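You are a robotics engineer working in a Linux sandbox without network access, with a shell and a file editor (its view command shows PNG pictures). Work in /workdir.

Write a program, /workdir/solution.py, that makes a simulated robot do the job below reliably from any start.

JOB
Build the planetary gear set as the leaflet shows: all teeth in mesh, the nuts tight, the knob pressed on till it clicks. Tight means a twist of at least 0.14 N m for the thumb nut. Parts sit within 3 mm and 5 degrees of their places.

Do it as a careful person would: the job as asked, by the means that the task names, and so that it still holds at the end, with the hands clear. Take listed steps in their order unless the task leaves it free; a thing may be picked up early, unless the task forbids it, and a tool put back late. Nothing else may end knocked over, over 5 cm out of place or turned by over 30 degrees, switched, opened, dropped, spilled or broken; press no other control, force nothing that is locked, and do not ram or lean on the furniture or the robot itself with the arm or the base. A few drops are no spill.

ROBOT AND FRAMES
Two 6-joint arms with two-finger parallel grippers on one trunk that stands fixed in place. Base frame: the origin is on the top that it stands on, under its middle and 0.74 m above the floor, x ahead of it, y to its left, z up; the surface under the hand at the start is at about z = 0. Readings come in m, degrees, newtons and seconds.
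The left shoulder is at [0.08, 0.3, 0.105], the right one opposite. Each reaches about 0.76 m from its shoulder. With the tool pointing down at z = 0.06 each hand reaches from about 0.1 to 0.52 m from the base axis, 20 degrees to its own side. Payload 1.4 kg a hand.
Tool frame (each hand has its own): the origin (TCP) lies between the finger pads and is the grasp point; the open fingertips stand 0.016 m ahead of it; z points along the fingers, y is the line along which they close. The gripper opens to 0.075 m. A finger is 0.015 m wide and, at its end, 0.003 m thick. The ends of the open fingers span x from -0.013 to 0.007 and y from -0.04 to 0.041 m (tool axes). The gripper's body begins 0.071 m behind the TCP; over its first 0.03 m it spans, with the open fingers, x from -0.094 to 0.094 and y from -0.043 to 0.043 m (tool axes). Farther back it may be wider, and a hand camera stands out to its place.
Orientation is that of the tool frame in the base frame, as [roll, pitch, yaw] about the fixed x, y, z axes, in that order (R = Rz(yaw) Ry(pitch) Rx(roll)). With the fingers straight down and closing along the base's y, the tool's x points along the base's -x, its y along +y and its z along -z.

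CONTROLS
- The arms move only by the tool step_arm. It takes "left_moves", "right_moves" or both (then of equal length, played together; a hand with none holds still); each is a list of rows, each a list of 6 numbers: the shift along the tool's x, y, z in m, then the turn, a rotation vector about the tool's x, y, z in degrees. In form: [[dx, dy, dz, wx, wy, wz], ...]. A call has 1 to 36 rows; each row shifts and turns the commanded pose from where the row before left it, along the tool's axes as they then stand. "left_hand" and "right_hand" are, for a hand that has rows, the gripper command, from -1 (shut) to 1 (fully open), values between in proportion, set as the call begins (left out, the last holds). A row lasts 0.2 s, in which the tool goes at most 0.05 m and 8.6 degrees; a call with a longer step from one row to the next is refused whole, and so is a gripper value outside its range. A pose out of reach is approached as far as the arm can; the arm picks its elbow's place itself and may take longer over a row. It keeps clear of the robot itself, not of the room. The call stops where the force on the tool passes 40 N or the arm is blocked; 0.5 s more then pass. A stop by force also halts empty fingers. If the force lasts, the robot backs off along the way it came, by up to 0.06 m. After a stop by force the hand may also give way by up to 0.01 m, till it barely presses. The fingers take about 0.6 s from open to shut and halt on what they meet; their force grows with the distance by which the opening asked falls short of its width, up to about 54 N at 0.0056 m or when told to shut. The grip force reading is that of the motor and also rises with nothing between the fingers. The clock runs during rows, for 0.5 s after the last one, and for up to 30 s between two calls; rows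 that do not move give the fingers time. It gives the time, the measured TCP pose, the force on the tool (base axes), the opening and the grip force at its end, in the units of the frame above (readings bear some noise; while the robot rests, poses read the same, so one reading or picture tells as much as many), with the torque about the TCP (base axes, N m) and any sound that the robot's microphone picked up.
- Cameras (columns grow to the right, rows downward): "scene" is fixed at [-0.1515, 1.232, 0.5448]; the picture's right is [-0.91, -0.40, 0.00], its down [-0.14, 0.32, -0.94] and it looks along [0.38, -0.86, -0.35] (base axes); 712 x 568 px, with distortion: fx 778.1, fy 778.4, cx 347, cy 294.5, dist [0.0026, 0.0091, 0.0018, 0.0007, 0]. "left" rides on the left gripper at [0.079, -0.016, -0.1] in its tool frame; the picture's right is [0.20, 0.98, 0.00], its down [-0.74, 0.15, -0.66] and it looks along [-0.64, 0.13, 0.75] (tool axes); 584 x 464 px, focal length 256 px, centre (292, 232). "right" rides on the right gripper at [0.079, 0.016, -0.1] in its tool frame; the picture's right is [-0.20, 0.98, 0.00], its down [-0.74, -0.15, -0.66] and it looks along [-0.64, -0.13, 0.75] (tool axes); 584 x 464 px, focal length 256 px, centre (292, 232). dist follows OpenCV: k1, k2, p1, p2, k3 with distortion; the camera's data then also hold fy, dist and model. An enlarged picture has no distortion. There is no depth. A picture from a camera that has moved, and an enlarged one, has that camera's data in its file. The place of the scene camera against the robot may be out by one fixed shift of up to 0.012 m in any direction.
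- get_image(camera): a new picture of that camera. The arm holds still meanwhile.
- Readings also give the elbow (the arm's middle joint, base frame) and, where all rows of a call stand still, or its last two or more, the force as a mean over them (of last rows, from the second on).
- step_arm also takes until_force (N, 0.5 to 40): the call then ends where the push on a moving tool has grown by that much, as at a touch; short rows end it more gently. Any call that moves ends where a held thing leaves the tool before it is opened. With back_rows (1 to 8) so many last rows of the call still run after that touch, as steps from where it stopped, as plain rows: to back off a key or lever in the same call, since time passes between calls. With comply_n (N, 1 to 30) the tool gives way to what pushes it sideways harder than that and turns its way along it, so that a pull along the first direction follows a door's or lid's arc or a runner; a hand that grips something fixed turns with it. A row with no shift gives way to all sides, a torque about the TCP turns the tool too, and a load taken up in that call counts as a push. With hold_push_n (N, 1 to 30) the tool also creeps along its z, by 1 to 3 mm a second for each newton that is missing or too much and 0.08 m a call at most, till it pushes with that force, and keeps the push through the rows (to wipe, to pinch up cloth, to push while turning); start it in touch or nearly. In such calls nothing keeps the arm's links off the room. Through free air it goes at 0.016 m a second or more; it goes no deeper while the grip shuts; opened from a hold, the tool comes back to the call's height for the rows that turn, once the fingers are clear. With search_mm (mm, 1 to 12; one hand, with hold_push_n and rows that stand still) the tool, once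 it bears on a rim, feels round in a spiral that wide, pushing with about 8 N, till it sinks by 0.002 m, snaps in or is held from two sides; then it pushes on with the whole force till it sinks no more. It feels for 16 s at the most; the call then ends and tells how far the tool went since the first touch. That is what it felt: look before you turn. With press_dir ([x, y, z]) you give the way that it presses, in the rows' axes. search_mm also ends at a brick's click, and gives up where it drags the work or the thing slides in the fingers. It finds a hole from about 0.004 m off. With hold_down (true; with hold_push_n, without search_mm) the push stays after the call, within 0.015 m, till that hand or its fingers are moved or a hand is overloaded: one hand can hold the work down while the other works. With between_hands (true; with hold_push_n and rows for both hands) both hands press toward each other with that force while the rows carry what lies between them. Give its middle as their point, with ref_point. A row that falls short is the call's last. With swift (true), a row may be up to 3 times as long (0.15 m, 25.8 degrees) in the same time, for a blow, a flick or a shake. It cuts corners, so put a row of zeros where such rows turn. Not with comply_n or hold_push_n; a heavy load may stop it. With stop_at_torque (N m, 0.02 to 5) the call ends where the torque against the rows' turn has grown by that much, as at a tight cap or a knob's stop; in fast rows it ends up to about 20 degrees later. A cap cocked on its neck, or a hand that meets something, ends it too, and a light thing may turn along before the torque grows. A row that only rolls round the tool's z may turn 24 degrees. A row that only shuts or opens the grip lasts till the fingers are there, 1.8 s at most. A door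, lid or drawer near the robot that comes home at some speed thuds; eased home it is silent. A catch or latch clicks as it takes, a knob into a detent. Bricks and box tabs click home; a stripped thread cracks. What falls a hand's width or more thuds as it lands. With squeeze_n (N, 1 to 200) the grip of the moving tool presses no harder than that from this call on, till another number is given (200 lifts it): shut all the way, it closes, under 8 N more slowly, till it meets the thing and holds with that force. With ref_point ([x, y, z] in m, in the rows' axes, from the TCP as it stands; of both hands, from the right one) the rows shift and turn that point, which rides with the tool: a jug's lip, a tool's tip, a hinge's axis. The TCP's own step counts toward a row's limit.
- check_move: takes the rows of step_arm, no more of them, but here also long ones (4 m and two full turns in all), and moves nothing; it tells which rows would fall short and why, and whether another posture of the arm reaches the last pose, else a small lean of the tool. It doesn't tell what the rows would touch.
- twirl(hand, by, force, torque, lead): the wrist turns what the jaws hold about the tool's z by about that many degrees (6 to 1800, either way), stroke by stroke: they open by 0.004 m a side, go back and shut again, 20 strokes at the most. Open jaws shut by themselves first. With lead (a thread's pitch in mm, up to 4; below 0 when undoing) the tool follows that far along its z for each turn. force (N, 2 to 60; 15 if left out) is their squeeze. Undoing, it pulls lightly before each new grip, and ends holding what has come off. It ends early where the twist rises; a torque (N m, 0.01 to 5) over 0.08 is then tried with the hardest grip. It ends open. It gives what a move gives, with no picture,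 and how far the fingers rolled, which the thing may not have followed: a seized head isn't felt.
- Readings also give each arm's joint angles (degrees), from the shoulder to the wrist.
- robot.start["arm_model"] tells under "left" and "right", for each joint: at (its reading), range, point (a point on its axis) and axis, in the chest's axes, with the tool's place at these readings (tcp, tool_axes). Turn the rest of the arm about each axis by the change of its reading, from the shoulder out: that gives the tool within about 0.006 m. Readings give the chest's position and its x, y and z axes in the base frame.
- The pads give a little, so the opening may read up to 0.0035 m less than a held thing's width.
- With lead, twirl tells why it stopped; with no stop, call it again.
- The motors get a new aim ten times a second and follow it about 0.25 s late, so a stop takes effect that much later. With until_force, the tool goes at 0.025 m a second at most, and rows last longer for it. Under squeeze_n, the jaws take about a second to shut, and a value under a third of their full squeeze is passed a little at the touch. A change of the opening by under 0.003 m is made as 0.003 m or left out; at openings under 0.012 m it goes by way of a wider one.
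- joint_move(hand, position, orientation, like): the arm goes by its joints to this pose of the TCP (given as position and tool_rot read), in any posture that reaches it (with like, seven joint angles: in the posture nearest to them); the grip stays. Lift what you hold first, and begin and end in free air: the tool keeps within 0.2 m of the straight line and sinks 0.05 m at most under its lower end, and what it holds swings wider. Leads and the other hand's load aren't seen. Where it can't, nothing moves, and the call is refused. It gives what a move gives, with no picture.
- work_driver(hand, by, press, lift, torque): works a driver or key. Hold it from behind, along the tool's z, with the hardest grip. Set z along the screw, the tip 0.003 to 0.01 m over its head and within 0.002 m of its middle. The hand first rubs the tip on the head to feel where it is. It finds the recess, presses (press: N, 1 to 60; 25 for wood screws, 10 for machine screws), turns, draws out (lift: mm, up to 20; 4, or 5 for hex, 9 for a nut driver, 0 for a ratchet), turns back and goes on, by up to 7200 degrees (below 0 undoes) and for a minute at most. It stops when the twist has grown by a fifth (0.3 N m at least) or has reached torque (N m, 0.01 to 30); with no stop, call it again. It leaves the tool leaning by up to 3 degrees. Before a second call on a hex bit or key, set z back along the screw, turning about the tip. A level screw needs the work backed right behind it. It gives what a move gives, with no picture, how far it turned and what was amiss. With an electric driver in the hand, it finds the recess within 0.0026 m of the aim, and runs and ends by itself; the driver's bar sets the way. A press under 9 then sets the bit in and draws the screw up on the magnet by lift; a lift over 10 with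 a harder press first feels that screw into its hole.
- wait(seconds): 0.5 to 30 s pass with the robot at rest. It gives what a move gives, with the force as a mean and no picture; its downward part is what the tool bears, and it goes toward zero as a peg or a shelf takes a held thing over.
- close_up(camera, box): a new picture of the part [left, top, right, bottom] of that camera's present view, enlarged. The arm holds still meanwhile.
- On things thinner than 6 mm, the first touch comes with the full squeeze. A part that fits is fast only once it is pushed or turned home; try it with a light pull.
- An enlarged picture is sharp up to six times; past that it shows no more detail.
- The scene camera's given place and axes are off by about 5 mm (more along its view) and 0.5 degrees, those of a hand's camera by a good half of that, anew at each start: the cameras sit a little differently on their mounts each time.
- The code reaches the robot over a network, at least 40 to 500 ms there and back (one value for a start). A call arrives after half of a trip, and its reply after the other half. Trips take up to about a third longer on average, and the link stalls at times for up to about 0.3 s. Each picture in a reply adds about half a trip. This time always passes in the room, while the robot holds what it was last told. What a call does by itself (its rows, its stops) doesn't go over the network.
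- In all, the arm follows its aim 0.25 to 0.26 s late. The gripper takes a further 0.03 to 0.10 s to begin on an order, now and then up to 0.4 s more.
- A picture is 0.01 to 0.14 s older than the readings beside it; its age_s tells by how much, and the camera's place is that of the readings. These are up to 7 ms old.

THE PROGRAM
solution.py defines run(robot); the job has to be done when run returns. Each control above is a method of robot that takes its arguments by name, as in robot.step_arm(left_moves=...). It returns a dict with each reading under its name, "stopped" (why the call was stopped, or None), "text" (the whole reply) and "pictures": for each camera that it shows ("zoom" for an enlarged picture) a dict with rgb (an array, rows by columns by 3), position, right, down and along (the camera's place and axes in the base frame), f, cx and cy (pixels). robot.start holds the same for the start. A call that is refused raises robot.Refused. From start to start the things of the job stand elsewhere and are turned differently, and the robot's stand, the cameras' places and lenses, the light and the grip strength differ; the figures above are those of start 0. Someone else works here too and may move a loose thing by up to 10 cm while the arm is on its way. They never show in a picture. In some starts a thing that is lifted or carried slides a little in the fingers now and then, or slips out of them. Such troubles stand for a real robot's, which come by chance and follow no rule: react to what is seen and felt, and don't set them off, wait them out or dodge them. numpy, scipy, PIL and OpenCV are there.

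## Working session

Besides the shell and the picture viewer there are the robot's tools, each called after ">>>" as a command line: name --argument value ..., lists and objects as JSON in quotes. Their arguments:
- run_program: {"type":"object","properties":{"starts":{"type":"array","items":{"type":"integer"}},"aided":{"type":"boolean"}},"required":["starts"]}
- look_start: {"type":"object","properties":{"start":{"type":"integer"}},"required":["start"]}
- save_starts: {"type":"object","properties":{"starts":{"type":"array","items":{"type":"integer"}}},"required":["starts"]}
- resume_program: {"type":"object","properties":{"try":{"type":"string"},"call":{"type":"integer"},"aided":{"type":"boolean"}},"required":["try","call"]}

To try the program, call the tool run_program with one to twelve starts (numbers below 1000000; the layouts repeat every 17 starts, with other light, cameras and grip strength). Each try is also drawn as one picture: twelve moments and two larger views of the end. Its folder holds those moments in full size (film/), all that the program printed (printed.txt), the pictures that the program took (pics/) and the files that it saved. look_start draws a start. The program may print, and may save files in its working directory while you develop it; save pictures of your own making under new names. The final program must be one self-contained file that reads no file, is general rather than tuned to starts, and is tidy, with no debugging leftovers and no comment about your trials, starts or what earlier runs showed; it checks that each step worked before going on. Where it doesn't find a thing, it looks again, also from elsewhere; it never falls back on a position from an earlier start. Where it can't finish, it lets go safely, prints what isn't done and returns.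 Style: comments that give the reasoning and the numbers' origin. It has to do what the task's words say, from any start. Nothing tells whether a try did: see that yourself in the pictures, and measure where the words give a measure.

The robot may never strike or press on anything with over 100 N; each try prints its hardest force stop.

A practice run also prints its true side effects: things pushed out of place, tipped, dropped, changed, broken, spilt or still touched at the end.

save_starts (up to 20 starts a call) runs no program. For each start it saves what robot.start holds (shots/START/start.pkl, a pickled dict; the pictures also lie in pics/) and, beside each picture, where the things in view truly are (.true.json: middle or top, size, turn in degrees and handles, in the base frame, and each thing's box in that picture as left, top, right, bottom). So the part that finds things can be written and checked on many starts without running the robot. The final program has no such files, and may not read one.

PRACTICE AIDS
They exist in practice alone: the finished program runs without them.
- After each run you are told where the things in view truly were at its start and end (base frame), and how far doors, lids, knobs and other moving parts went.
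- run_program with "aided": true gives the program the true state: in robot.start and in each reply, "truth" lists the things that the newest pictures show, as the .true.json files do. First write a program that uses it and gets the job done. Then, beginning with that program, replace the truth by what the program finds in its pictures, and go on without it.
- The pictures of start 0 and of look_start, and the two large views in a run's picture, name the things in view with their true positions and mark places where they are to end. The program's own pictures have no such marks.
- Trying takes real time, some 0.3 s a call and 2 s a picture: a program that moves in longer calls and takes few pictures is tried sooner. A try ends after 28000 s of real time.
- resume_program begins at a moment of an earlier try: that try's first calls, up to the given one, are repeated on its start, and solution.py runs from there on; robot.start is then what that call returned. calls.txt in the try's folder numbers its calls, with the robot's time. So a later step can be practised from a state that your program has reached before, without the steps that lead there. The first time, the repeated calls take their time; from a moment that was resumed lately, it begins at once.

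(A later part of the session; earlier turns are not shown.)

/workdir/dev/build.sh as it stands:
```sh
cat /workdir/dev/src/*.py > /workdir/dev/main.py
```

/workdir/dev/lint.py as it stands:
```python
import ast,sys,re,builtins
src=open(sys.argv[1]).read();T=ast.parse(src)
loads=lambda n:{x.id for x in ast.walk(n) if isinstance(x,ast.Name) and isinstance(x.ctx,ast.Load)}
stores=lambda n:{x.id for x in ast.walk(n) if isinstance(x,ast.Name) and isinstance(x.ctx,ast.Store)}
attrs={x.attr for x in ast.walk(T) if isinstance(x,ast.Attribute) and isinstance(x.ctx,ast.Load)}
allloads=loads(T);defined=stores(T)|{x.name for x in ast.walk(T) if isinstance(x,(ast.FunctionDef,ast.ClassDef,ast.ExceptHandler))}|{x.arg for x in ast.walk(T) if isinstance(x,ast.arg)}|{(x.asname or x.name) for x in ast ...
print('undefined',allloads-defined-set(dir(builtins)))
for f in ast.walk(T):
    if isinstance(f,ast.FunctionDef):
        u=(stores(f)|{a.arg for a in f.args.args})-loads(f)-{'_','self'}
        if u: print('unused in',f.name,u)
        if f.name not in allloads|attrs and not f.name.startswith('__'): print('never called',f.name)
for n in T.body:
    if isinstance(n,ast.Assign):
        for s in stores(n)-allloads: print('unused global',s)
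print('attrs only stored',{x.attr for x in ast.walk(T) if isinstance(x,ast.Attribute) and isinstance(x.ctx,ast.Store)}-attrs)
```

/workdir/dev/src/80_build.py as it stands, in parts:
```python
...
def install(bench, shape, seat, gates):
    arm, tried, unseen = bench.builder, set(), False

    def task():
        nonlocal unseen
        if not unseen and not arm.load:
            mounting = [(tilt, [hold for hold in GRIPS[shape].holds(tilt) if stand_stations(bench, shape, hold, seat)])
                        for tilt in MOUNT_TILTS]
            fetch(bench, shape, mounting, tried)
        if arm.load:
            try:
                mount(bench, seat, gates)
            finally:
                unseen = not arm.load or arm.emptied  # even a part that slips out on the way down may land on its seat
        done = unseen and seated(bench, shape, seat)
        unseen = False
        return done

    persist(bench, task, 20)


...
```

>>> run_program --starts '[0,3,7,8,11,12,14,15]' --aided true

```text
start 0: the program ran to its end; ended at 1004 s after 658 calls; force stops 0; side effects: none; picture: runs/037_start0/film.png
truly, at the start (base frame, m): gear stand middle [0.32, 0.087, 0.038], turned -87.0 degrees; short spacer middle [0.435, 0.359, 0.004], turned -168.0 degrees; sealed bearing middle [0.42, 0.491, 0.004], turned 102.0 degrees; planet gear middle [0.343, 0.309, 0.011], turned -128.0 degrees; sun gear middle [0.254, 0.222, 0.019], turned 26.0 degrees; short spacer middle [0.33, 0.201, 0.004], turned 150.0 degrees; sealed bearing middle [0.203, 0.444, 0.004], turned -86.0 degrees; ring gear middle [0.366, -0.306, 0.009], turned 55.0 degrees; planet gear middle [0.181, 0.219, 0.011], turned -20.0 degrees; short spacer middle [0.401, -0.061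, 0.004], turned -57.0 degrees; sealed bearing middle [0.45, 0.271, 0.004], turned 144.0 degrees; planet gear middle [0.455, 0.097, 0.011], turned 20.0 degrees; long spacer middle [0.182, -0.164, 0.013], turned 70.0 degrees; thumb nut middle [0.449, -0.068, 0.007], turned -129.0 degrees; thumb nut middle [0.468, 0.176, 0.007], turned 72.0 degrees; hand knob middle [0.511, 0.431, 0.021], turned -164.0 degrees
truly, at the end (base frame, m): 
['knob ok 5', 'knob ok 9', 'sun gear ok 1', 'sun gear ok 3', 'planet gear LOST']
done
calls 658 real 1122 cpu 197

start 3: the program ran to its end; ended at 1558 s after 978 calls; force stops 0; side effects: none; picture: runs/037_start3/film.png
truly, at the start (base frame, m): gear stand middle [0.336, -0.434, 0.038], turned 64.0 degrees; short spacer middle [0.216, -0.054, 0.004], turned -173.0 degrees; sealed bearing middle [0.272, -0.012, 0.004], turned 36.0 degrees; sun gear middle [0.491, -0.061, 0.019], turned -121.0 degrees; long spacer middle [0.283, -0.208, 0.013], turned 167.0 degrees; short spacer middle [0.37, -0.192, 0.004], turned 2.0 degrees; sealed bearing middle [0.334, -0.268, 0.004], turned 99.0 degrees; ring gear middle [0.426, -0.652, 0.009], turned 161.0 degrees; planet gear middle [0.144, -0.201, 0.011], turned -61.0 degrees; long spacer middle [0.13, -0.454, 0.013], turned 42.0 degrees; short spacer middle [0.304, -0.113, 0.004], turned 111.0 degrees; sealed bearing middle [0.508, 0.017, 0.004], turned -110.0 degrees; planet gear middle [0.42, -0.187, 0.011], turned -84.0 degrees; long spacer middle [0.407, -0.247, 0.013], turned 148.0 degrees; carrier plate middle [0.152, -0.369, 0.004], turned 92.0 degrees; thumb nut middle [0.147, -0.511, 0.007], turned -43.0 degrees
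truly, at the end (base frame, m): gear stand middle [0.336, -0.434, 0.038], turned 64.0 degrees; short spacer middle [0.255, -0.019, 0.004], turned -98.0 degrees; sealed bearing middle [0.272, -0.012, 0.004], turned 36.0 degrees; sun gear middle [0.563, -0.056, 0.012], turned -7.0 degrees; long spacer middle [0.283, -0.208, 0.013], turned 167.0 degrees; short spacer middle [0.323, -0.209, 0.004], turned 4.0 degrees; sealed bearing middle [0.287, -0.129, 0.004], turned -167.0 degrees; ring gear middle [0.426, -0.652, 0.009], turned 161.0 degrees; planet gear middle [0.144, -0.201, 0.011], turned -61.0 degrees; long spacer middle [0.13, -0.454, 0.013], turned 42.0 degrees; short spacer middle [0.304, -0.169, 0.004], turned 96.0 degrees; sealed bearing middle [0.225, -0.071, 0.004], turned -80.0 degrees; planet gear middle [0.215, -0.544, 0.011], turned -84.0 degrees; long spacer middle [0.374, -0.244, 0.007], turned -86.0 degrees; carrier plate middle [0.152, -0.369, 0.004], turned 92.0 degrees; thumb nut middle [0.147, -0.511, 0.007], turned -43.0 degrees
['knob ok 5', 'knob ok 10', 'sun gear LOST', 'sun gear setup it did not work out in 6 tries', 'bearing ok 1']
done
calls 978 real 1546 cpu 275

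start 7: the program ran to its end; ended at 652 s after 420 calls; force stops 0; side effects: none; picture: runs/037_start7/film.png
truly, at the start (base frame, m): gear stand middle [0.372, 0.195, 0.038], turned 176.0 degrees; sealed bearing middle [0.188, 0.299, 0.004], turned 151.0 degrees; planet gear middle [0.385, 0.343, 0.011], turned -97.0 degrees; sun gear middle [0.423, 0.595, 0.019], turned -83.0 degrees; long spacer middle [0.281, 0.048, 0.013], turned 82.0 degrees; short spacer middle [0.151, 0.169, 0.004], turned -89.0 degrees; sealed bearing middle [0.213, 0.423, 0.004], turned -107.0 degrees; ring gear middle [0.408, -0.209, 0.009], turned 14.0 degrees; planet gear middle [0.128, 0.454, 0.011], turned -156.0 degrees; short spacer middle [0.312, 0.538, 0.004], turned 98.0 degrees; sealed bearing middle [0.437, 0.479, 0.004], turned 30.0 degrees; planet gear middle [0.268, 0.335, 0.011], turned 108.0 degrees; long spacer middle [0.487, -0.038, 0.013], turned -114.0 degrees; carrier plate middle [0.354, 0.025, 0.004], turned -97.0 degrees; thumb nut middle [0.225, 0.164, 0.007], turned 73.0 degrees; thumb nut middle [0.231, 0.226, 0.007], turned 65.0 degrees
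truly, at the end (base frame, m): gear stand middle [0.372, 0.195, 0.038], turned 176.0 degrees; sealed bearing middle [0.321, 0.466, 0.004], turned -37.0 degrees; planet gear middle [0.385, 0.343, 0.011], turned -97.0 degrees; sun gear middle [0.261, 0.53, 0.019], turned -73.0 degrees; long spacer middle [0.281, 0.048, 0.013], turned 82.0 degrees; short spacer middle [0.151, 0.169, 0.004], turned -89.0 degrees; sealed bearing middle [0.213, 0.423, 0.004], turned -107.0 degrees; ring gear middle [0.408, -0.209, 0.009], turned 14.0 degrees; planet gear middle [0.128, 0.454, 0.011], turned -156.0 degrees; short spacer middle [0.322, 0.539, 0.004], turned 110.0 degrees; sealed bearing middle [0.437, 0.479, 0.004], turned 30.0 degrees; planet gear middle [0.268, 0.335, 0.011], turned 108.0 degrees; long spacer middle [0.487, -0.038, 0.013], turned -114.0 degrees; carrier plate middle [0.354, 0.025, 0.004], turned -97.0 degrees; thumb nut middle [0.225, 0.164, 0.007], turned 73.0 degrees; thumb nut middle [0.231, 0.226, 0.007], turned 65.0 degrees
['knob ok 4', 'knob ok 5', 'sun gear ok 3', 'sun gear ok 1', 'bearing ok 1']
done
calls 420 real 773 cpu 119

start 8: the program ran to its end; ended at 1263 s after 783 calls; force stops 0; side effects: none; picture: runs/037_start8/film.png
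truly, at the start (base frame, m): gear stand middle [0.398, -0.385, 0.038], turned 34.0 degrees; short spacer middle [0.388, -0.192, 0.004], turned 48.0 degrees; sealed bearing middle [0.225, -0.163, 0.004], turned 139.0 degrees; planet gear middle [0.175, -0.341, 0.011], turned 54.0 degrees; sun gear middle [0.071, -0.149, 0.019], turned -156.0 degrees; long spacer middle [0.48, -0.151, 0.013], turned -32.0 degrees; short spacer middle [0.264, -0.291, 0.004], turned -87.0 degrees; sealed bearing middle [0.52, -0.26, 0.004], turned 44.0 degrees; ring gear middle [0.712, -0.446, 0.009], turned -41.0 degrees; planet gear middle [0.469, -0.225, 0.011], turned -48.0 degrees; long spacer middle [0.31, -0.245, 0.013], turned -32.0 degrees; short spacer middle [0.537, -0.424, 0.004], turned 8.0 degrees; sealed bearing middle [0.341, -0.174, 0.004], turned 132.0 degrees; planet gear middle [0.416, -0.125, 0.011], turned -3.0 degrees; long spacer middle [0.479, -0.512, 0.013], turned -9.0 degrees; carrier plate middle [0.533, -0.611, 0.004], turned -99.0 degrees
truly, at the end (base frame, m): gear stand middle [0.398, -0.385, 0.038], turned 34.0 degrees; short spacer middle [0.388, -0.192, 0.004], turned 48.0 degrees; sealed bearing middle [0.225, -0.163, 0.004], turned 139.0 degrees; planet gear middle [0.251, -0.537, 0.011], turned 63.0 degrees; sun gear middle [0.114, -0.001, 0.019], turned 42.0 degrees; long spacer middle [0.48, -0.151, 0.013], turned -32.0 degrees; short spacer middle [0.264, -0.291, 0.004], turned -87.0 degrees; sealed bearing middle [0.52, -0.26, 0.004], turned 44.0 degrees; ring gear middle [0.712, -0.446, 0.009], turned -41.0 degrees; planet gear middle [0.469, -0.225, 0.011], turned -48.0 degrees; long spacer middle [0.31, -0.245, 0.013], turned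 -32.0 degrees; short spacer middle [0.537, -0.424, 0.004], turned 8.0 degrees; sealed bearing middle [0.341, -0.174, 0.004], turned 132.0 degrees; planet gear middle [0.416, -0.125, 0.011], turned -3.0 degrees; long spacer middle [0.479, -0.512, 0.013], turned -9.0 degrees; carrier plate middle [0.533, -0.611, 0.004], turned -99.0 degrees
['knob ok 10', 'knob ok 5', 'sun gear ok 1', 'sun gear ok 3', 'planet gear ok 1']
done
calls 783 real 1264 cpu 203

start 11: the program ran to its end; ended at 807 s after 450 calls; force stops 0; side effects: none; picture: runs/037_start11/film.png
truly, at the start (base frame, m): gear stand middle [0.31, 0.164, 0.038], turned -97.0 degrees; short spacer middle [0.429, 0.22, 0.004], turned 124.0 degrees; sealed bearing middle [0.407, 0.279, 0.004], turned -174.0 degrees; planet gear middle [0.458, 0.528, 0.011], turned 19.0 degrees; sun gear middle [0.34, 0.515, 0.019], turned -22.0 degrees; short spacer middle [0.445, 0.078, 0.004], turned -42.0 degrees; sealed bearing middle [0.365, 0.434, 0.004], turned -56.0 degrees; ring gear middle [0.39, -0.171, 0.009], turned 170.0 degrees; planet gear middle [0.403, 0.348, 0.011], turned -108.0 degrees; long spacer middle [0.265, -0.132, 0.013], turned -51.0 degrees; short spacer middle [0.449, 0.162, 0.004], turned -167.0 degrees; sealed bearing middle [0.262, 0.387, 0.004], turned 108.0 degrees; planet gear middle [0.243, 0.322, 0.011], turned 96.0 degrees; long spacer middle [0.11, 0.098, 0.013], turned -127.0 degrees; carrier plate middle [0.124, -0.126, 0.004], turned 7.0 degrees; thumb nut middle [0.152, 0.289, 0.007], turned -72.0 degrees
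truly, at the end (base frame, m): gear stand middle [0.31, 0.164, 0.038], turned -97.0 degrees; short spacer middle [0.429, 0.22, 0.004], turned 124.0 degrees; sealed bearing middle [0.407, 0.279, 0.004], turned -174.0 degrees; planet gear middle [0.458, 0.528, 0.011], turned 19.0 degrees; sun gear middle [0.325, 0.472, 0.019], turned -179.0 degrees; short spacer middle [0.445, 0.078, 0.004], turned -42.0 degrees; sealed bearing middle [0.365, 0.434, 0.004], turned -56.0 degrees; ring gear middle [0.39, -0.171, 0.009], turned 170.0 degrees; planet gear middle [0.403, 0.348, 0.011], turned -108.0 degrees; short spacer middle [0.449, 0.162, 0.004], turned -167.0 degrees; sealed bearing middle [0.268, 0.534, 0.004], turned 144.0 degrees; planet gear middle [0.243, 0.321, 0.011], turned 96.0 degrees; long spacer middle [0.11, 0.098, 0.013], turned -127.0 degrees; carrier plate middle [0.124, -0.126, 0.004], turned 7.0 degrees; thumb nut middle [0.299, 0.026, 0.007], turned 149.0 degrees; thumb nut middle [0.152, 0.289, 0.007], turned -72.0 degrees
['knob ok 5', 'knob ok 3', 'sun gear ok 3', 'sun gear ok 5', 'bearing ok 1']
done
calls 450 real 893 cpu 130

start 12: the program ran to its end; ended at 821 s after 475 calls; force stops 0; side effects: none; picture: runs/037_start12/film.png
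truly, at the start (base frame, m): gear stand middle [0.431, -0.287, 0.038], turned -40.0 degrees; short spacer middle [0.373, -0.388, 0.004], turned -138.0 degrees; sealed bearing middle [0.254, -0.201, 0.004], turned -87.0 degrees; planet gear middle [0.227, -0.01, 0.011], turned -131.0 degrees; sun gear middle [0.394, -0.133, 0.019], turned -60.0 degrees; long spacer middle [0.505, -0.553, 0.013], turned -154.0 degrees; short spacer middle [0.463, -0.065, 0.004], turned 79.0 degrees; sealed bearing middle [0.035, -0.11, 0.004], turned 30.0 degrees; ring gear middle [0.744, -0.402, 0.009], turned -105.0 degrees; planet gear middle [0.278, -0.066, 0.011], turned 159.0 degrees; long spacer middle [0.236, -0.293, 0.013], turned -84.0 degrees; short spacer middle [0.17, -0.282, 0.004], turned 101.0 degrees; sealed bearing middle [0.185, 0.024, 0.004], turned -141.0 degrees; planet gear middle [0.102, 0.059, 0.011], turned 30.0 degrees; long spacer middle [0.406, -0.417, 0.013], turned 113.0 degrees; carrier plate middle [0.68, -0.574, 0.004], turned -129.0 degrees
truly, at the end (base frame, m): gear stand middle [0.431, -0.287, 0.038], turned -40.0 degrees; short spacer middle [0.373, -0.388, 0.004], turned -138.0 degrees; sealed bearing middle [0.254, -0.201, 0.004], turned -87.0 degrees; planet gear middle [0.227, -0.01, 0.011], turned -131.0 degrees; sun gear middle [0.345, -0.45, 0.019], turned 18.0 degrees; long spacer middle [0.505, -0.553, 0.013], turned -154.0 degrees; short spacer middle [0.463, -0.065, 0.004], turned 79.0 degrees; sealed bearing middle [0.035, -0.11, 0.004], turned 30.0 degrees; ring gear middle [0.744, -0.402, 0.009], turned -105.0 degrees; planet gear middle [0.205, -0.077, 0.011], turned 166.0 degrees; long spacer middle [0.236, -0.293,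 0.013], turned -84.0 degrees; short spacer middle [0.17, -0.282, 0.004], turned 101.0 degrees; sealed bearing middle [0.185, 0.024, 0.004], turned -141.0 degrees; planet gear middle [0.102, 0.059, 0.011], turned 30.0 degrees; long spacer middle [0.406, -0.417, 0.013], turned 113.0 degrees; carrier plate middle [0.68, -0.574, 0.004], turned -129.0 degrees
['knob ok 1', 'knob ok 6', 'sun gear ok 3', 'sun gear ok 1', 'planet gear ok 1']
done
calls 475 real 941 cpu 163

start 14: the program ran to its end; ended at 2342 s after 1843 calls; force stops 0; side effects: none; picture: runs/037_start14/film.png
truly, at the start (base frame, m): gear stand middle [0.293, 0.074, 0.038], turned -94.0 degrees; short spacer middle [0.354, 0.219, 0.004], turned -156.0 degrees; sealed bearing middle [0.319, 0.268, 0.004], turned 165.0 degrees; planet gear middle [0.22, 0.423, 0.011], turned -59.0 degrees; sun gear middle [0.46, 0.299, 0.019], turned 42.0 degrees; sealed bearing middle [0.204, 0.186, 0.004], turned -179.0 degrees; ring gear middle [0.519, -0.239, 0.009], turned -13.0 degrees; planet gear middle [0.173, 0.28, 0.011], turned 110.0 degrees; long spacer middle [0.477, -0.045, 0.013], turned 85.0 degrees; short spacer middle [0.431, 0.099, 0.004], turned 146.0 degrees; sealed bearing middle [0.414, 0.031, 0.004], turned -114.0 degrees; planet gear middle [0.44, 0.159, 0.011], turned 134.0 degrees; long spacer middle [0.411, -0.136, 0.013], turned -125.0 degrees; carrier plate middle [0.185, -0.223, 0.004], turned 112.0 degrees; thumb nut middle [0.414, -0.022, 0.007], turned -149.0 degrees; thumb nut middle [0.276, -0.303, 0.007], turned -126.0 degrees
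truly, at the end (base frame, m): gear stand middle [0.293, 0.074, 0.038], turned -94.0 degrees; short spacer middle [0.384, 0.143, 0.008], turned 44.0 degrees; sealed bearing middle [0.319, 0.268, 0.004], turned 165.0 degrees; planet gear middle [0.22, 0.423, 0.011], turned -59.0 degrees; sun gear middle [0.355, 0.332, 0.019], turned 158.0 degrees; sealed bearing middle [0.204, 0.186, 0.004], turned -179.0 degrees; ring gear middle [0.519, -0.239, 0.009], turned -13.0 degrees; planet gear middle [0.173, 0.28, 0.011], turned 110.0 degrees; long spacer middle [0.477, -0.045, 0.013], turned 85.0 degrees; short spacer middle [0.431, 0.099, 0.004], turned 146.0 degrees; sealed bearing middle [0.414, 0.031, 0.004], turned -114.0 degrees; planet gear middle [0.44, 0.158, 0.011], turned 134.0 degrees; long spacer middle [0.411, -0.136, 0.013], turned -125.0 degrees; carrier plate middle [0.185, -0.223, 0.004], turned 112.0 degrees; thumb nut middle [0.414, -0.022, 0.007], turned -149.0 degrees; hand knob middle [0.23, 0.545, 0.021], turned -162.0 degrees
['knob ok 1', 'knob ok 5', 'sun gear ok 5', 'sun gear ok 1', 'short spacer LOST']
done
calls 1843 real 2444 cpu 581

start 15: the program ran to its end; ended at 1274 s after 1004 calls; force stops 0; side effects: none; picture: runs/037_start15/film.png
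truly, at the start (base frame, m): gear stand middle [0.345, -0.247, 0.038], turned 126.0 degrees; short spacer middle [0.291, -0.378, 0.004], turned 98.0 degrees; sealed bearing middle [0.191, -0.295, 0.004], turned 116.0 degrees; planet gear middle [0.035, -0.097, 0.011], turned 147.0 degrees; sun gear middle [0.327, -0.01, 0.019], turned -172.0 degrees; long spacer middle [0.399, -0.355, 0.013], turned 116.0 degrees; sealed bearing middle [0.163, -0.065, 0.004], turned 124.0 degrees; ring gear middle [0.649, -0.422, 0.009], turned 35.0 degrees; planet gear middle [0.407, -0.076, 0.011], turned 115.0 degrees; long spacer middle [0.227, -0.389, 0.013], turned -120.0 degrees; sealed bearing middle [0.496, -0.22, 0.004], turned 106.0 degrees; planet gear middle [0.229, 0.004, 0.011], turned 100.0 degrees; long spacer middle [0.58, -0.293, 0.013], turned 38.0 degrees; carrier plate middle [0.492, -0.489, 0.004], turned 71.0 degrees; thumb nut middle [0.476, -0.131, 0.007], turned -168.0 degrees; thumb nut middle [0.342, -0.463, 0.007], turned 179.0 degrees
truly, at the end (base frame, m): 
['knob ok 3', 'knob LOST', 'sun gear LOST', 'sun gear setup it did not work out in 6 tries', 'bearing ok 1']
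done
calls 1004 real 1482 cpu 299
```

```bash
cd /workdir/runs; f(){ echo "=== $1 $2"; awk "/dropped $2/{n++} n==$4" 037_start$1/log.txt | grep -v ' things \| look' | grep '====\|TROUBLE\|####\|sight' | cut -c1-100 | head -$3; }; f 0 planet 26 1; f 3 sun 14 1; f 14 short 16 1; f 15 knob 16 2; f 15 sun 8 1
```

```text
=== 0 planet
455 ######## dropped planet gear [192.7 204.5 104.7]
464 ==== pick planet gear left [207.6 227.1] r 0.165 tilt 0
467 sight planet gear [ 0.4 -0.6  9.8] z 9.81 q0.61 n322 #105
468 TROUBLE the planet gear has to be taken another way
471 ==== pick planet gear left [207.9 226.5] r 0.165 tilt 10
474 sight planet gear [0.4 0.  0.1] z 9.94 q0.57 n307 #106
477 sight planet gear [-0.3 -0.3 -0.1] z 9.83 q0.50 n291 #107
480 TROUBLE the fingers did not close on the planet gear as they should
485 ==== pick planet gear left [208.1 226.3] r 0.165 tilt 20
488 sight planet gear [ 0.1 -0.3 -0. ] z 9.83 q0.54 n292 #108
491 sight planet gear [0.1 0.3 0.2] z 10.1 q0.50 n284 #109
495 TROUBLE the fingers did not close on the planet gear as they should
501 ==== pick planet gear left [208.4 226.3] r 0.166 tilt 30
504 sight planet gear [-0.1 -0.6  0.1] z 10.1 q0.50 n287 #110
507 sight planet gear [-0.1  0.5  0.3] z 10.5 q0.42 n281 #111
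508 sight planet gear [-0.1  0.4  0.4] z 10.5 q0.47 n281 #112
511 TROUBLE the fingers did not close on the planet gear as they should
560 ==== pick planet gear left [207.7 226.8] r 0.165 tilt 15
562 sight planet gear [ 1.3 -1.1 -0.7] z -0.685 q0.29 n333 #113
563 sight planet gear [-0.4 -0.9  4. ] z 3.96 q0.37 n338 #114
564 TROUBLE the planet gear is not as it was seen
571 ==== stand up planet gear [179.5 110.   40. ]
571 ==== pick planet gear left [205.7 226.6] r 0.163 tilt 40
574 sight planet gear [ 2.6  0.2 -0.6] z 22.4 q0.63 n244 #115
577 sight planet gear [-0.4 -0.3  0.3] z 22.7 q0.60 n240 #116
582 ==== put down planet gear [176.  504.   25.2]
=== 3 sun
560 ######## dropped sun gear [518.7 -30.5 117.9]
613 ==== pick sun gear right [570.4 -41.6] r 0.572 tilt 30
615 sight sun gear [-13.6  -5.9  -2.3] z -2.34 q0.11 n254 #84
616 sight sun gear [-15.7  -6.3  -1.2] z -1.24 q0.12 n249 #85
617 TROUBLE the sun gear is not as it was seen
619 ==== pick bearing right [518.6  32.6] r 0.567 tilt 30
621 sight bearing [ 2.9 -0.6  2.4] z 2.41 q0.89 n179 #86
623 sight bearing [0.1 0.3 0.4] z 2.77 q0.81 n178 #87
630 ==== put down bearing [240. -60.   0.]
685 ==== pick planet gear right [ 435.4 -174.6] r 0.396 tilt 0
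687 sight planet gear [ 0.4 -0.4  0.7] z 0.697 q0.80 n319 #90
689 sight planet gear [ 0.5 -0.5 -0. ] z 0.672 q0.79 n303 #91
694 ==== put down planet gear [ 240. -540.    0.]
750 ==== pick short spacer right [ 385.9 -181.1] r 0.347 tilt 0
=== 14 short
799 ######## dropped short spacer [352.5 182.1  88.9]
1128 ==== pick short spacer left [380.6 126.9] r 0.364 tilt 0
1130 sight short spacer [-2.9  5.7 -0.3] z -0.266 q0.21 n91 #110
1131 sight short spacer [-2.5  5.9 -1.2] z -1.22 q0.20 n91 #111
1138 TROUBLE the short spacer is not as it was seen
1275 ==== pick short spacer left [381.1 128.8] r 0.364 tilt 10
1277 sight short spacer [-3.3  2.   2.6] z 2.61 q0.17 n93 #127
1278 sight short spacer [-2.4  2.4  0.2] z 0.219 q0.17 n88 #128
1285 TROUBLE the short spacer is not as it was seen
1378 ==== pick short spacer left [381.2 129.2] r 0.364 tilt 20
1380 sight short spacer [-4.2  3.1 -2.6] z -2.63 q0.20 n70 #131
1381 sight short spacer [29.9 10.4  2.8] z 2.75 q0.19 n90 #132
1388 TROUBLE the short spacer is not as it was seen
1843 ######## result short spacer LOST
=== 15 knob
206 ######## dropped knob [ 299.3 -100.4  123.2]
212 ==== pick knob right [ 481.  -248.1] r 0.424 tilt 0
214 sight knob [ 5.6 13.6 -1.1] z -1.07 q0.08 n155 #37
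215 sight knob [ 2.8 20.6 -1.4] z -1.37 q0.03 n154 #38
216 TROUBLE the knob is not as it was seen
309 ==== pick knob right [ 313.4 -571.1] r 0.371 tilt 0
311 sight knob [-12.5   1.3  -0.6] z -0.62 q0.00 n156 #39
312 sight knob [-21.9  -9.1  -0.1] z -0.0611 q0.00 n157 #40
319 TROUBLE the knob is not as it was seen
319 ==== pick knob right [416.6  49.9] r 0.5 tilt 30
321 sight knob [-5.1 -3.2 -0.9] z -0.884 q0.03 n195 #43
322 sight knob [-6.7 -4.1 -0.5] z -0.508 q0.02 n195 #44
329 TROUBLE the knob is not as it was seen
466 ==== pick knob right [173.5  -8.5] r 0.313 tilt 0
468 sight knob [10.5 -6.2 -2.3] z -2.32 q0.10 n166 #61
469 sight knob [32.1  0.6 -0.9] z -0.852 q0.22 n158 #62
=== 15 sun
568 ######## dropped sun gear [322.3 -44.3 118. ]
574 ==== pick sun gear right [ 352.8 -124.9] r 0.341 tilt 0
576 sight sun gear [ -6.9 -11.4  -2.4] z -2.42 q0.16 n250 #82
577 sight sun gear [ -7.2 -11.5  -2. ] z -1.99 q0.23 n247 #83
578 TROUBLE the sun gear is not as it was seen
625 ==== pick planet gear right [400.  -80.6] r 0.405 tilt 0
627 sight planet gear [ 1.8 -0.1  4.5] z 4.46 q0.78 n319 #84
629 sight planet gear [ 0.7 -0.8 -0.1] z 4.39 q0.77 n302 #85
```

```bash
cd /workdir/dev; cat final.py; sed -i 's/persist(bench, task, 20)/persist(bench, task, 30)/' src/80_build.py; sh build.sh; python final.py /workdir/solution.py; python lint.py /workdir/solution.py; sed -n 1,300p /workdir/solution.py
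```

```text
"""Makes the final, self-contained program from the development sources."""
import re,sys
t=open('/workdir/dev/main.py').read()
t=t.replace('def LOG(*words, **more):\n    pass\n\n\n','')
t=''.join(l for l in t.splitlines(True) if not l.strip().startswith('LOG('))
for a,b in [('fits.append((fit.quality * (fit.count > 80), pose, fit))','fits.append((fit.quality * (fit.count > 80), pose))'),
            ('quality, pose, fit = max(fits,','quality, pose = max(fits,'),
            ('        picture = overview(arm)\n        return picture\n','        return overview(arm)\n'),
            ('    start = arm.pose\n    arm.glide(shift(*way, 0) @ start, 0.008)','    arm.glide(shift(*way, 0) @ arm.pose, 0.008)'),
            ('        self.points, self.support = points, weights.sum(1)\n        self.quality, self.count = np.mean(self.support > 0.5), len(points)','        self.quality, self.count = np.mean(weights.sum(1) > 0.5), len(points)')]:
    t=t.replace(a,b)
t=re.sub(r'\n{4,}','\n\n\n',t)
assert 'LOG' not in t
open(sys.argv[1],'w').write(t)
undefined set()
attrs only stored set()
"""Builds the planetary gear set on its stand, in the leaflet's order.

1. Both hand cameras sweep the table. Colour and outline tell where the stand, the parts and the leaflet are.
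2. Views of the stand calibrate both arms. The arm nearer to the stand builds; the other one only hands parts over.
3. Each part is looked at closely, picked up, measured in the fingers, led down to its seat and seen to sit there.
   Parts that are too far out, hemmed in or fallen over are first moved to where they can be taken.
4. Each nut is turned till the wrist feels it tight, and the knob is pressed till it clicks.

Lengths are in metres and angles in radians, unless a comment says otherwise.
"""

import contextlib
import itertools

import cv2
import numpy as np
from scipy.optimize import least_squares
from scipy.spatial import ConvexHull
from scipy.spatial.transform import Rotation

# ---------------------------------------------------------------- poses (4 x 4 matrices)

rad, norm = np.radians, np.linalg.norm
TAU = 2 * np.pi
UP = np.array([0.0, 0.0, 1.0])


def frame(rotation=np.eye(3), position=(0, 0, 0)):
    pose = np.eye(4)
    pose[:3, :3], pose[:3, 3] = rotation, position
    return pose


def shift(x, y, z):
    return frame(position=(x, y, z))


def turn(axis, angle):
    """Rotation about axis number 0, 1 or 2."""
    pose, i, j = np.eye(4), (axis + 1) % 3, (axis + 2) % 3
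    pose[i, i] = pose[j, j] = np.cos(angle)
    pose[j, i] = np.sin(angle)
    pose[i, j] = -pose[j, i]
    return pose


def inv(pose):
    return frame(pose[:3, :3].T, -pose[:3, 3] @ pose[:3, :3])


def act(pose, points):
    return np.asarray(points) @ pose[:3, :3].T + pose[:3, 3]


def to_pose(vector):
    """Pose from a shift and a rotation vector."""
    return frame(cv2.Rodrigues(np.array(vector[3:], float))[0], vector[:3])


def to_vector(pose):
    return np.r_[pose[:3, 3], Rotation.from_matrix(pose[:3, :3]).as_rotvec()]


def standing(x, y, z=0.0, yaw=0.0):
    return shift(x, y, z) @ turn(2, yaw)


def yaw_of(pose):
    return np.arctan2(pose[1, 0], pose[0, 0])


def lean_of(pose):
    """Angle between the z axis of the pose and the vertical."""
    return np.arccos(np.clip(pose[2, 2], -1, 1))


def bearing_of(vector):
    return np.arctan2(vector[1], vector[0])


def polar(radius, angle):
    return np.stack([radius * np.cos(angle), radius * np.sin(angle)], -1)


def wrap(angle, period=TAU):
    return (angle + period / 2) % period - period / 2


def levelled(pose):
    return standing(*pose[:3, 3], yaw_of(pose))


def grid(span, step):
    return np.array(list(itertools.product(np.arange(-span, span + step / 2, step), repeat=2)))


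def between(start, end, share):
    return start @ to_pose(share * to_vector(inv(start) @ end))


def hand_pose(position, yaw, tilt=0.0):
    """Fingers down, the camera looking toward yaw; a tilt swings the fingers that way too, the pads staying upright."""
    return standing(*position, yaw) @ turn(1, np.pi - tilt)


class Trouble(Exception):
    """A step did not work out."""


class Astray(Trouble):
    """The stand is not where it was."""


# ---------------------------------------------------------------- the arms
# Link lengths and joint ranges are those of robot.start["arm_model"]; side is +1 for left, -1 for right.

UPPER_ARM, FOREARM, WRIST_LINK, HAND = 0.264, (0.245, 0.06), 0.074, (0.1663, -0.044)
# The elbow is straight at 14 degrees. Near there a millimetre of reach swings it by degrees, so it gets a wider margin.
# The wrist's pitch trails its command by 3 degrees, which it loses of its range.
RANGES = rad([[-148, 173], [-88, 118], [26, 175], [-85, 85], [2, 178], [-118, 118]])
MARGINS = np.array([1, 1, 2.5, 1, 1, 1])
TIP = 0.016  # fingertips ahead of the TCP
FULL_OPENING = 0.075


def links(side, q):
    """Frames of shoulder, elbow, forearm end, wrist and tool."""
    shoulder = standing(0.06, 0.3 * side, 0.105, -side * q[0]) @ shift(0.02, 0, 0) @ turn(1, q[1])
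    elbow = shoulder @ shift(0, 0, UPPER_ARM) @ turn(1, q[2] - np.pi / 2)
    end = elbow @ shift(FOREARM[0], 0, FOREARM[1]) @ turn(1, q[3])
    wrist = end @ shift(WRIST_LINK, 0, 0) @ turn(2, side * (q[4] - np.pi / 2))
    tool = wrist @ turn(0, -side * q[5]) @ shift(HAND[0], 0, HAND[1]) @ turn(1, np.pi / 2)
    return shoulder, elbow, end, wrist, tool


def forward(side, q):
    return links(side, q)[-1]


def inverse(side, tool):
    """Joint angles with the elbow up, or None beyond the stretched arm."""
    wrist = act(tool, (HAND[1], 0, -HAND[0])) - (0.06, 0.3 * side, 0.105)
    azimuth = bearing_of(wrist)
    hand = turn(2, -azimuth) @ tool @ turn(1, -np.pi / 2)
    pitch = wrap(np.arctan2(-hand[2, 0], hand[0, 0]) - np.pi / 2) + np.pi / 2
    out, up = norm(wrist[:2]) - 0.02 - WRIST_LINK * np.cos(pitch), wrist[2] + WRIST_LINK * np.sin(pitch)
    a, b, c = UPPER_ARM, np.hypot(*FOREARM), np.hypot(out, up)
    if not a - b < c < a + b:
        return None
    q2 = np.arctan2(out, up) - np.arccos((a * a + c * c - b * b) / (2 * a * c))
    q3 = np.pi - np.arccos((a * a + b * b - c * c) / (2 * a * b)) + np.arctan2(FOREARM[1], FOREARM[0])
    return np.array([-side * azimuth, q2, q3, pitch - q2 - q3 + np.pi / 2,
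                     np.pi / 2 + side * np.arcsin(np.clip(hand[1, 0], -1, 1)),
                     -side * np.arctan2(-hand[1, 2], hand[1, 1])])


def camera_frame(shot):
    axes = np.array([shot["right"], shot["down"], shot["along"]]).T
    return frame(Rotation.from_matrix(axes).as_matrix(), shot["position"])


class Arm:
    """One arm. Joint angles q are as read; poses are true ones, as far as the calibration knows them."""

    def __init__(self, robot, name):
        self.robot, self.name = robot, name
        self.side = 1 if name == "left" else -1
        self.base = np.array([0.06, 0.3 * self.side])
        self.offset, self.skew = np.zeros(6), np.eye(4)
        self.load = None  # the Thing in the fingers, with its pose in the tool's frame
        self.heard = ""
        self.note(robot.start)
        self.given_mount = inv(forward(self.side, self.q)) @ camera_frame(robot.start["pictures"][name])
        self.mount, self.mount_quality = self.given_mount, 0.75

    def note(self, reply):
        def reading(key):
            return reply[self.name + "_" + key]
        rotation = Rotation.from_euler("xyz", reading("tool_rot"), degrees=True).as_matrix()
        self.q = inverse(self.side, frame(rotation, reading("position")))
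        if self.q is None:
            self.q = rad(np.delete(reading("joint angles"), 2))
        self.width = reading("grip_width")
        self.force = np.array(reply.get(self.name + "_mean force", reading("force")))
        self.torque = np.array(reading("wrist_torque"))
        self.heard += str(reply.get("heard", ""))
        self.reply = reply

    def pose_at(self, q):
        return forward(self.side, q + self.offset) @ self.skew

    @property
    def pose(self):
        return self.pose_at(self.q)

    @property
    def camera(self):
        return self.pose @ self.mount

    @property
    def emptied(self):
        """Whether the fingers have shut on nothing: the thinnest part is 10 mm across in their grip."""
        return self.width < 0.004

    def joints(self, pose, spare):
        """Joint readings that give this pose, or None if a joint would come closer to its stop than spare."""
        q = inverse(self.side, pose @ inv(self.skew))
        if q is None:
            return None
        q = q - self.offset
        return q if np.all((q > RANGES[:, 0] + spare * MARGINS) & (q < RANGES[:, 1] - spare)) else None

    def step(self, rows, opening=None, expected=None, **options):
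        """Plays rows. Tells whether the expected kind of stop came; any other stop is trouble."""
        options[self.name + "_moves"] = np.array(rows, float).tolist()
        if opening is not None:
            options[self.name + "_hand"] = float(np.clip(2 * opening / FULL_OPENING - 1, -1, 1))
        try:
            reply = self.robot.step_arm(**options)
        except self.robot.Refused as refusal:
            raise Trouble("a move was refused: %s" % refusal)
        self.note(reply)
        if self.load and self.emptied:
            raise Trouble("the %s slipped out" % self.load.shape.name)
        if reply["stopped"] and not (expected and expected in reply["stopped"]):
            raise Trouble(reply["stopped"])
        return bool(reply["stopped"])

    def rows(self, path, stride):
        """Rows along straight joint-space legs, none longer than stride or 8 degrees."""
        rows, start = [], self.q
        for end in path:
            count = 1
            while True:
                poses = [forward(self.side, start + (end - start) * k / count) for k in range(count + 1)]
                leg = [to_vector(inv(a) @ b) for a, b in zip(poses, poses[1:])]
                excess = max(max(norm(row[:3]) / stride, norm(row[3:]) / rad(8)) for row in leg)
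                if excess <= 1:
                    break
                count = max(count + 1, int(count * excess))
            rows += [np.r_[row[:3], np.degrees(row[3:])] for row in leg]
            start = end
        return rows

    def follow(self, path, stride=0.035, rest=0, **options):
        """Plays a path of joint angles, then rest still rows."""
        if any(q is None for q in path):
            raise Trouble("the %s arm can't reach" % self.name)
        rows = self.rows(path, stride) + [np.zeros(6)] * rest
        return any(self.step(rows[first:first + 36], **options) for first in range(0, len(rows), 36))

    def permits(self, path):
        """Whether the robot's guard against meeting itself would let the arm follow these joint angles."""
        legs = [np.linspace(a, b, 6)[1:] for a, b in zip([self.q] + path, path) if a is not b]
        poses = [forward(self.side, q) for q in np.vstack([self.q] + legs)]
        rows = [(to_vector(inv(a) @ b) * np.repeat([1, 180 / np.pi], 3)).tolist() for a, b in zip(poses, poses[1:])]
        try:
            return self.name + " hand would fall short" not in self.robot.check_move(**{self.name + "_moves": rows})
        except self.robot.Refused:
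            return False

    def line_to(self, pose):
        """Joint angles along the straight way from here to a pose."""
        start = self.pose
        count = 1 + int(norm(pose[:3, 3] - start[:3, 3]) / 0.015 + norm(to_vector(inv(start) @ pose)[3:]) / 0.1)
        return [self.joints(between(start, pose, (k + 1) / count), rad(-2)) for k in range(count)]

    def glide(self, pose, stride=0.015, rest=1, **options):
        return self.follow(self.line_to(pose), stride, rest, **options)

    def settle(self, pose, sideways, upward, tries=5):
        """The joints' friction leaves the hand a little off its aim: the rest is commanded until it is there."""
        for _ in range(tries):
            miss = pose[:3, 3] - self.pose[:3, 3]
            if norm(miss[:2]) < sideways and abs(miss[2]) < upward and norm(to_vector(inv(pose) @ self.pose)[3:]) < rad(0.7):
                return
            self.glide(pose)
            if "out of reach" in self.reply["text"]:  # further corrections would pile up, and come out later all at once
                return

    def kept_to(self, place):
        """The present pose, drawn back to within 2.5 mm of a place: a post may guide the hand, but not be dragged by it."""
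        aside = self.pose[:2, 3] - place
        return shift(*-aside * (1 - 0.0025 / max(norm(aside), 0.0025)), 0) @ self.pose

    def sink(self, depth, place):
        """Goes down over a place by depth, or till it bears on something: free, the hand trails by 5 mm at most."""
        goal, owed = self.pose[2, 3] - depth, 0
        while self.pose[2, 3] > goal + 0.001 and owed < 0.005:
            aim = shift(0, 0, -min(self.pose[2, 3] - goal + 0.001, 0.012)) @ self.kept_to(place)
            self.glide(aim, 0.005, 2)
            owed += self.pose[2, 3] - aim[2, 3]

    def ease(self):
        """Takes a downward push off. The arm yields 1 to 2 mm for each newton, so this never lifts it clear."""
        for _ in range(5):
            if self.force[2] < 3.5:
                return
            self.glide(shift(0, 0, 0.0008 * self.force[2]) @ self.pose, 0.005, 2)
```

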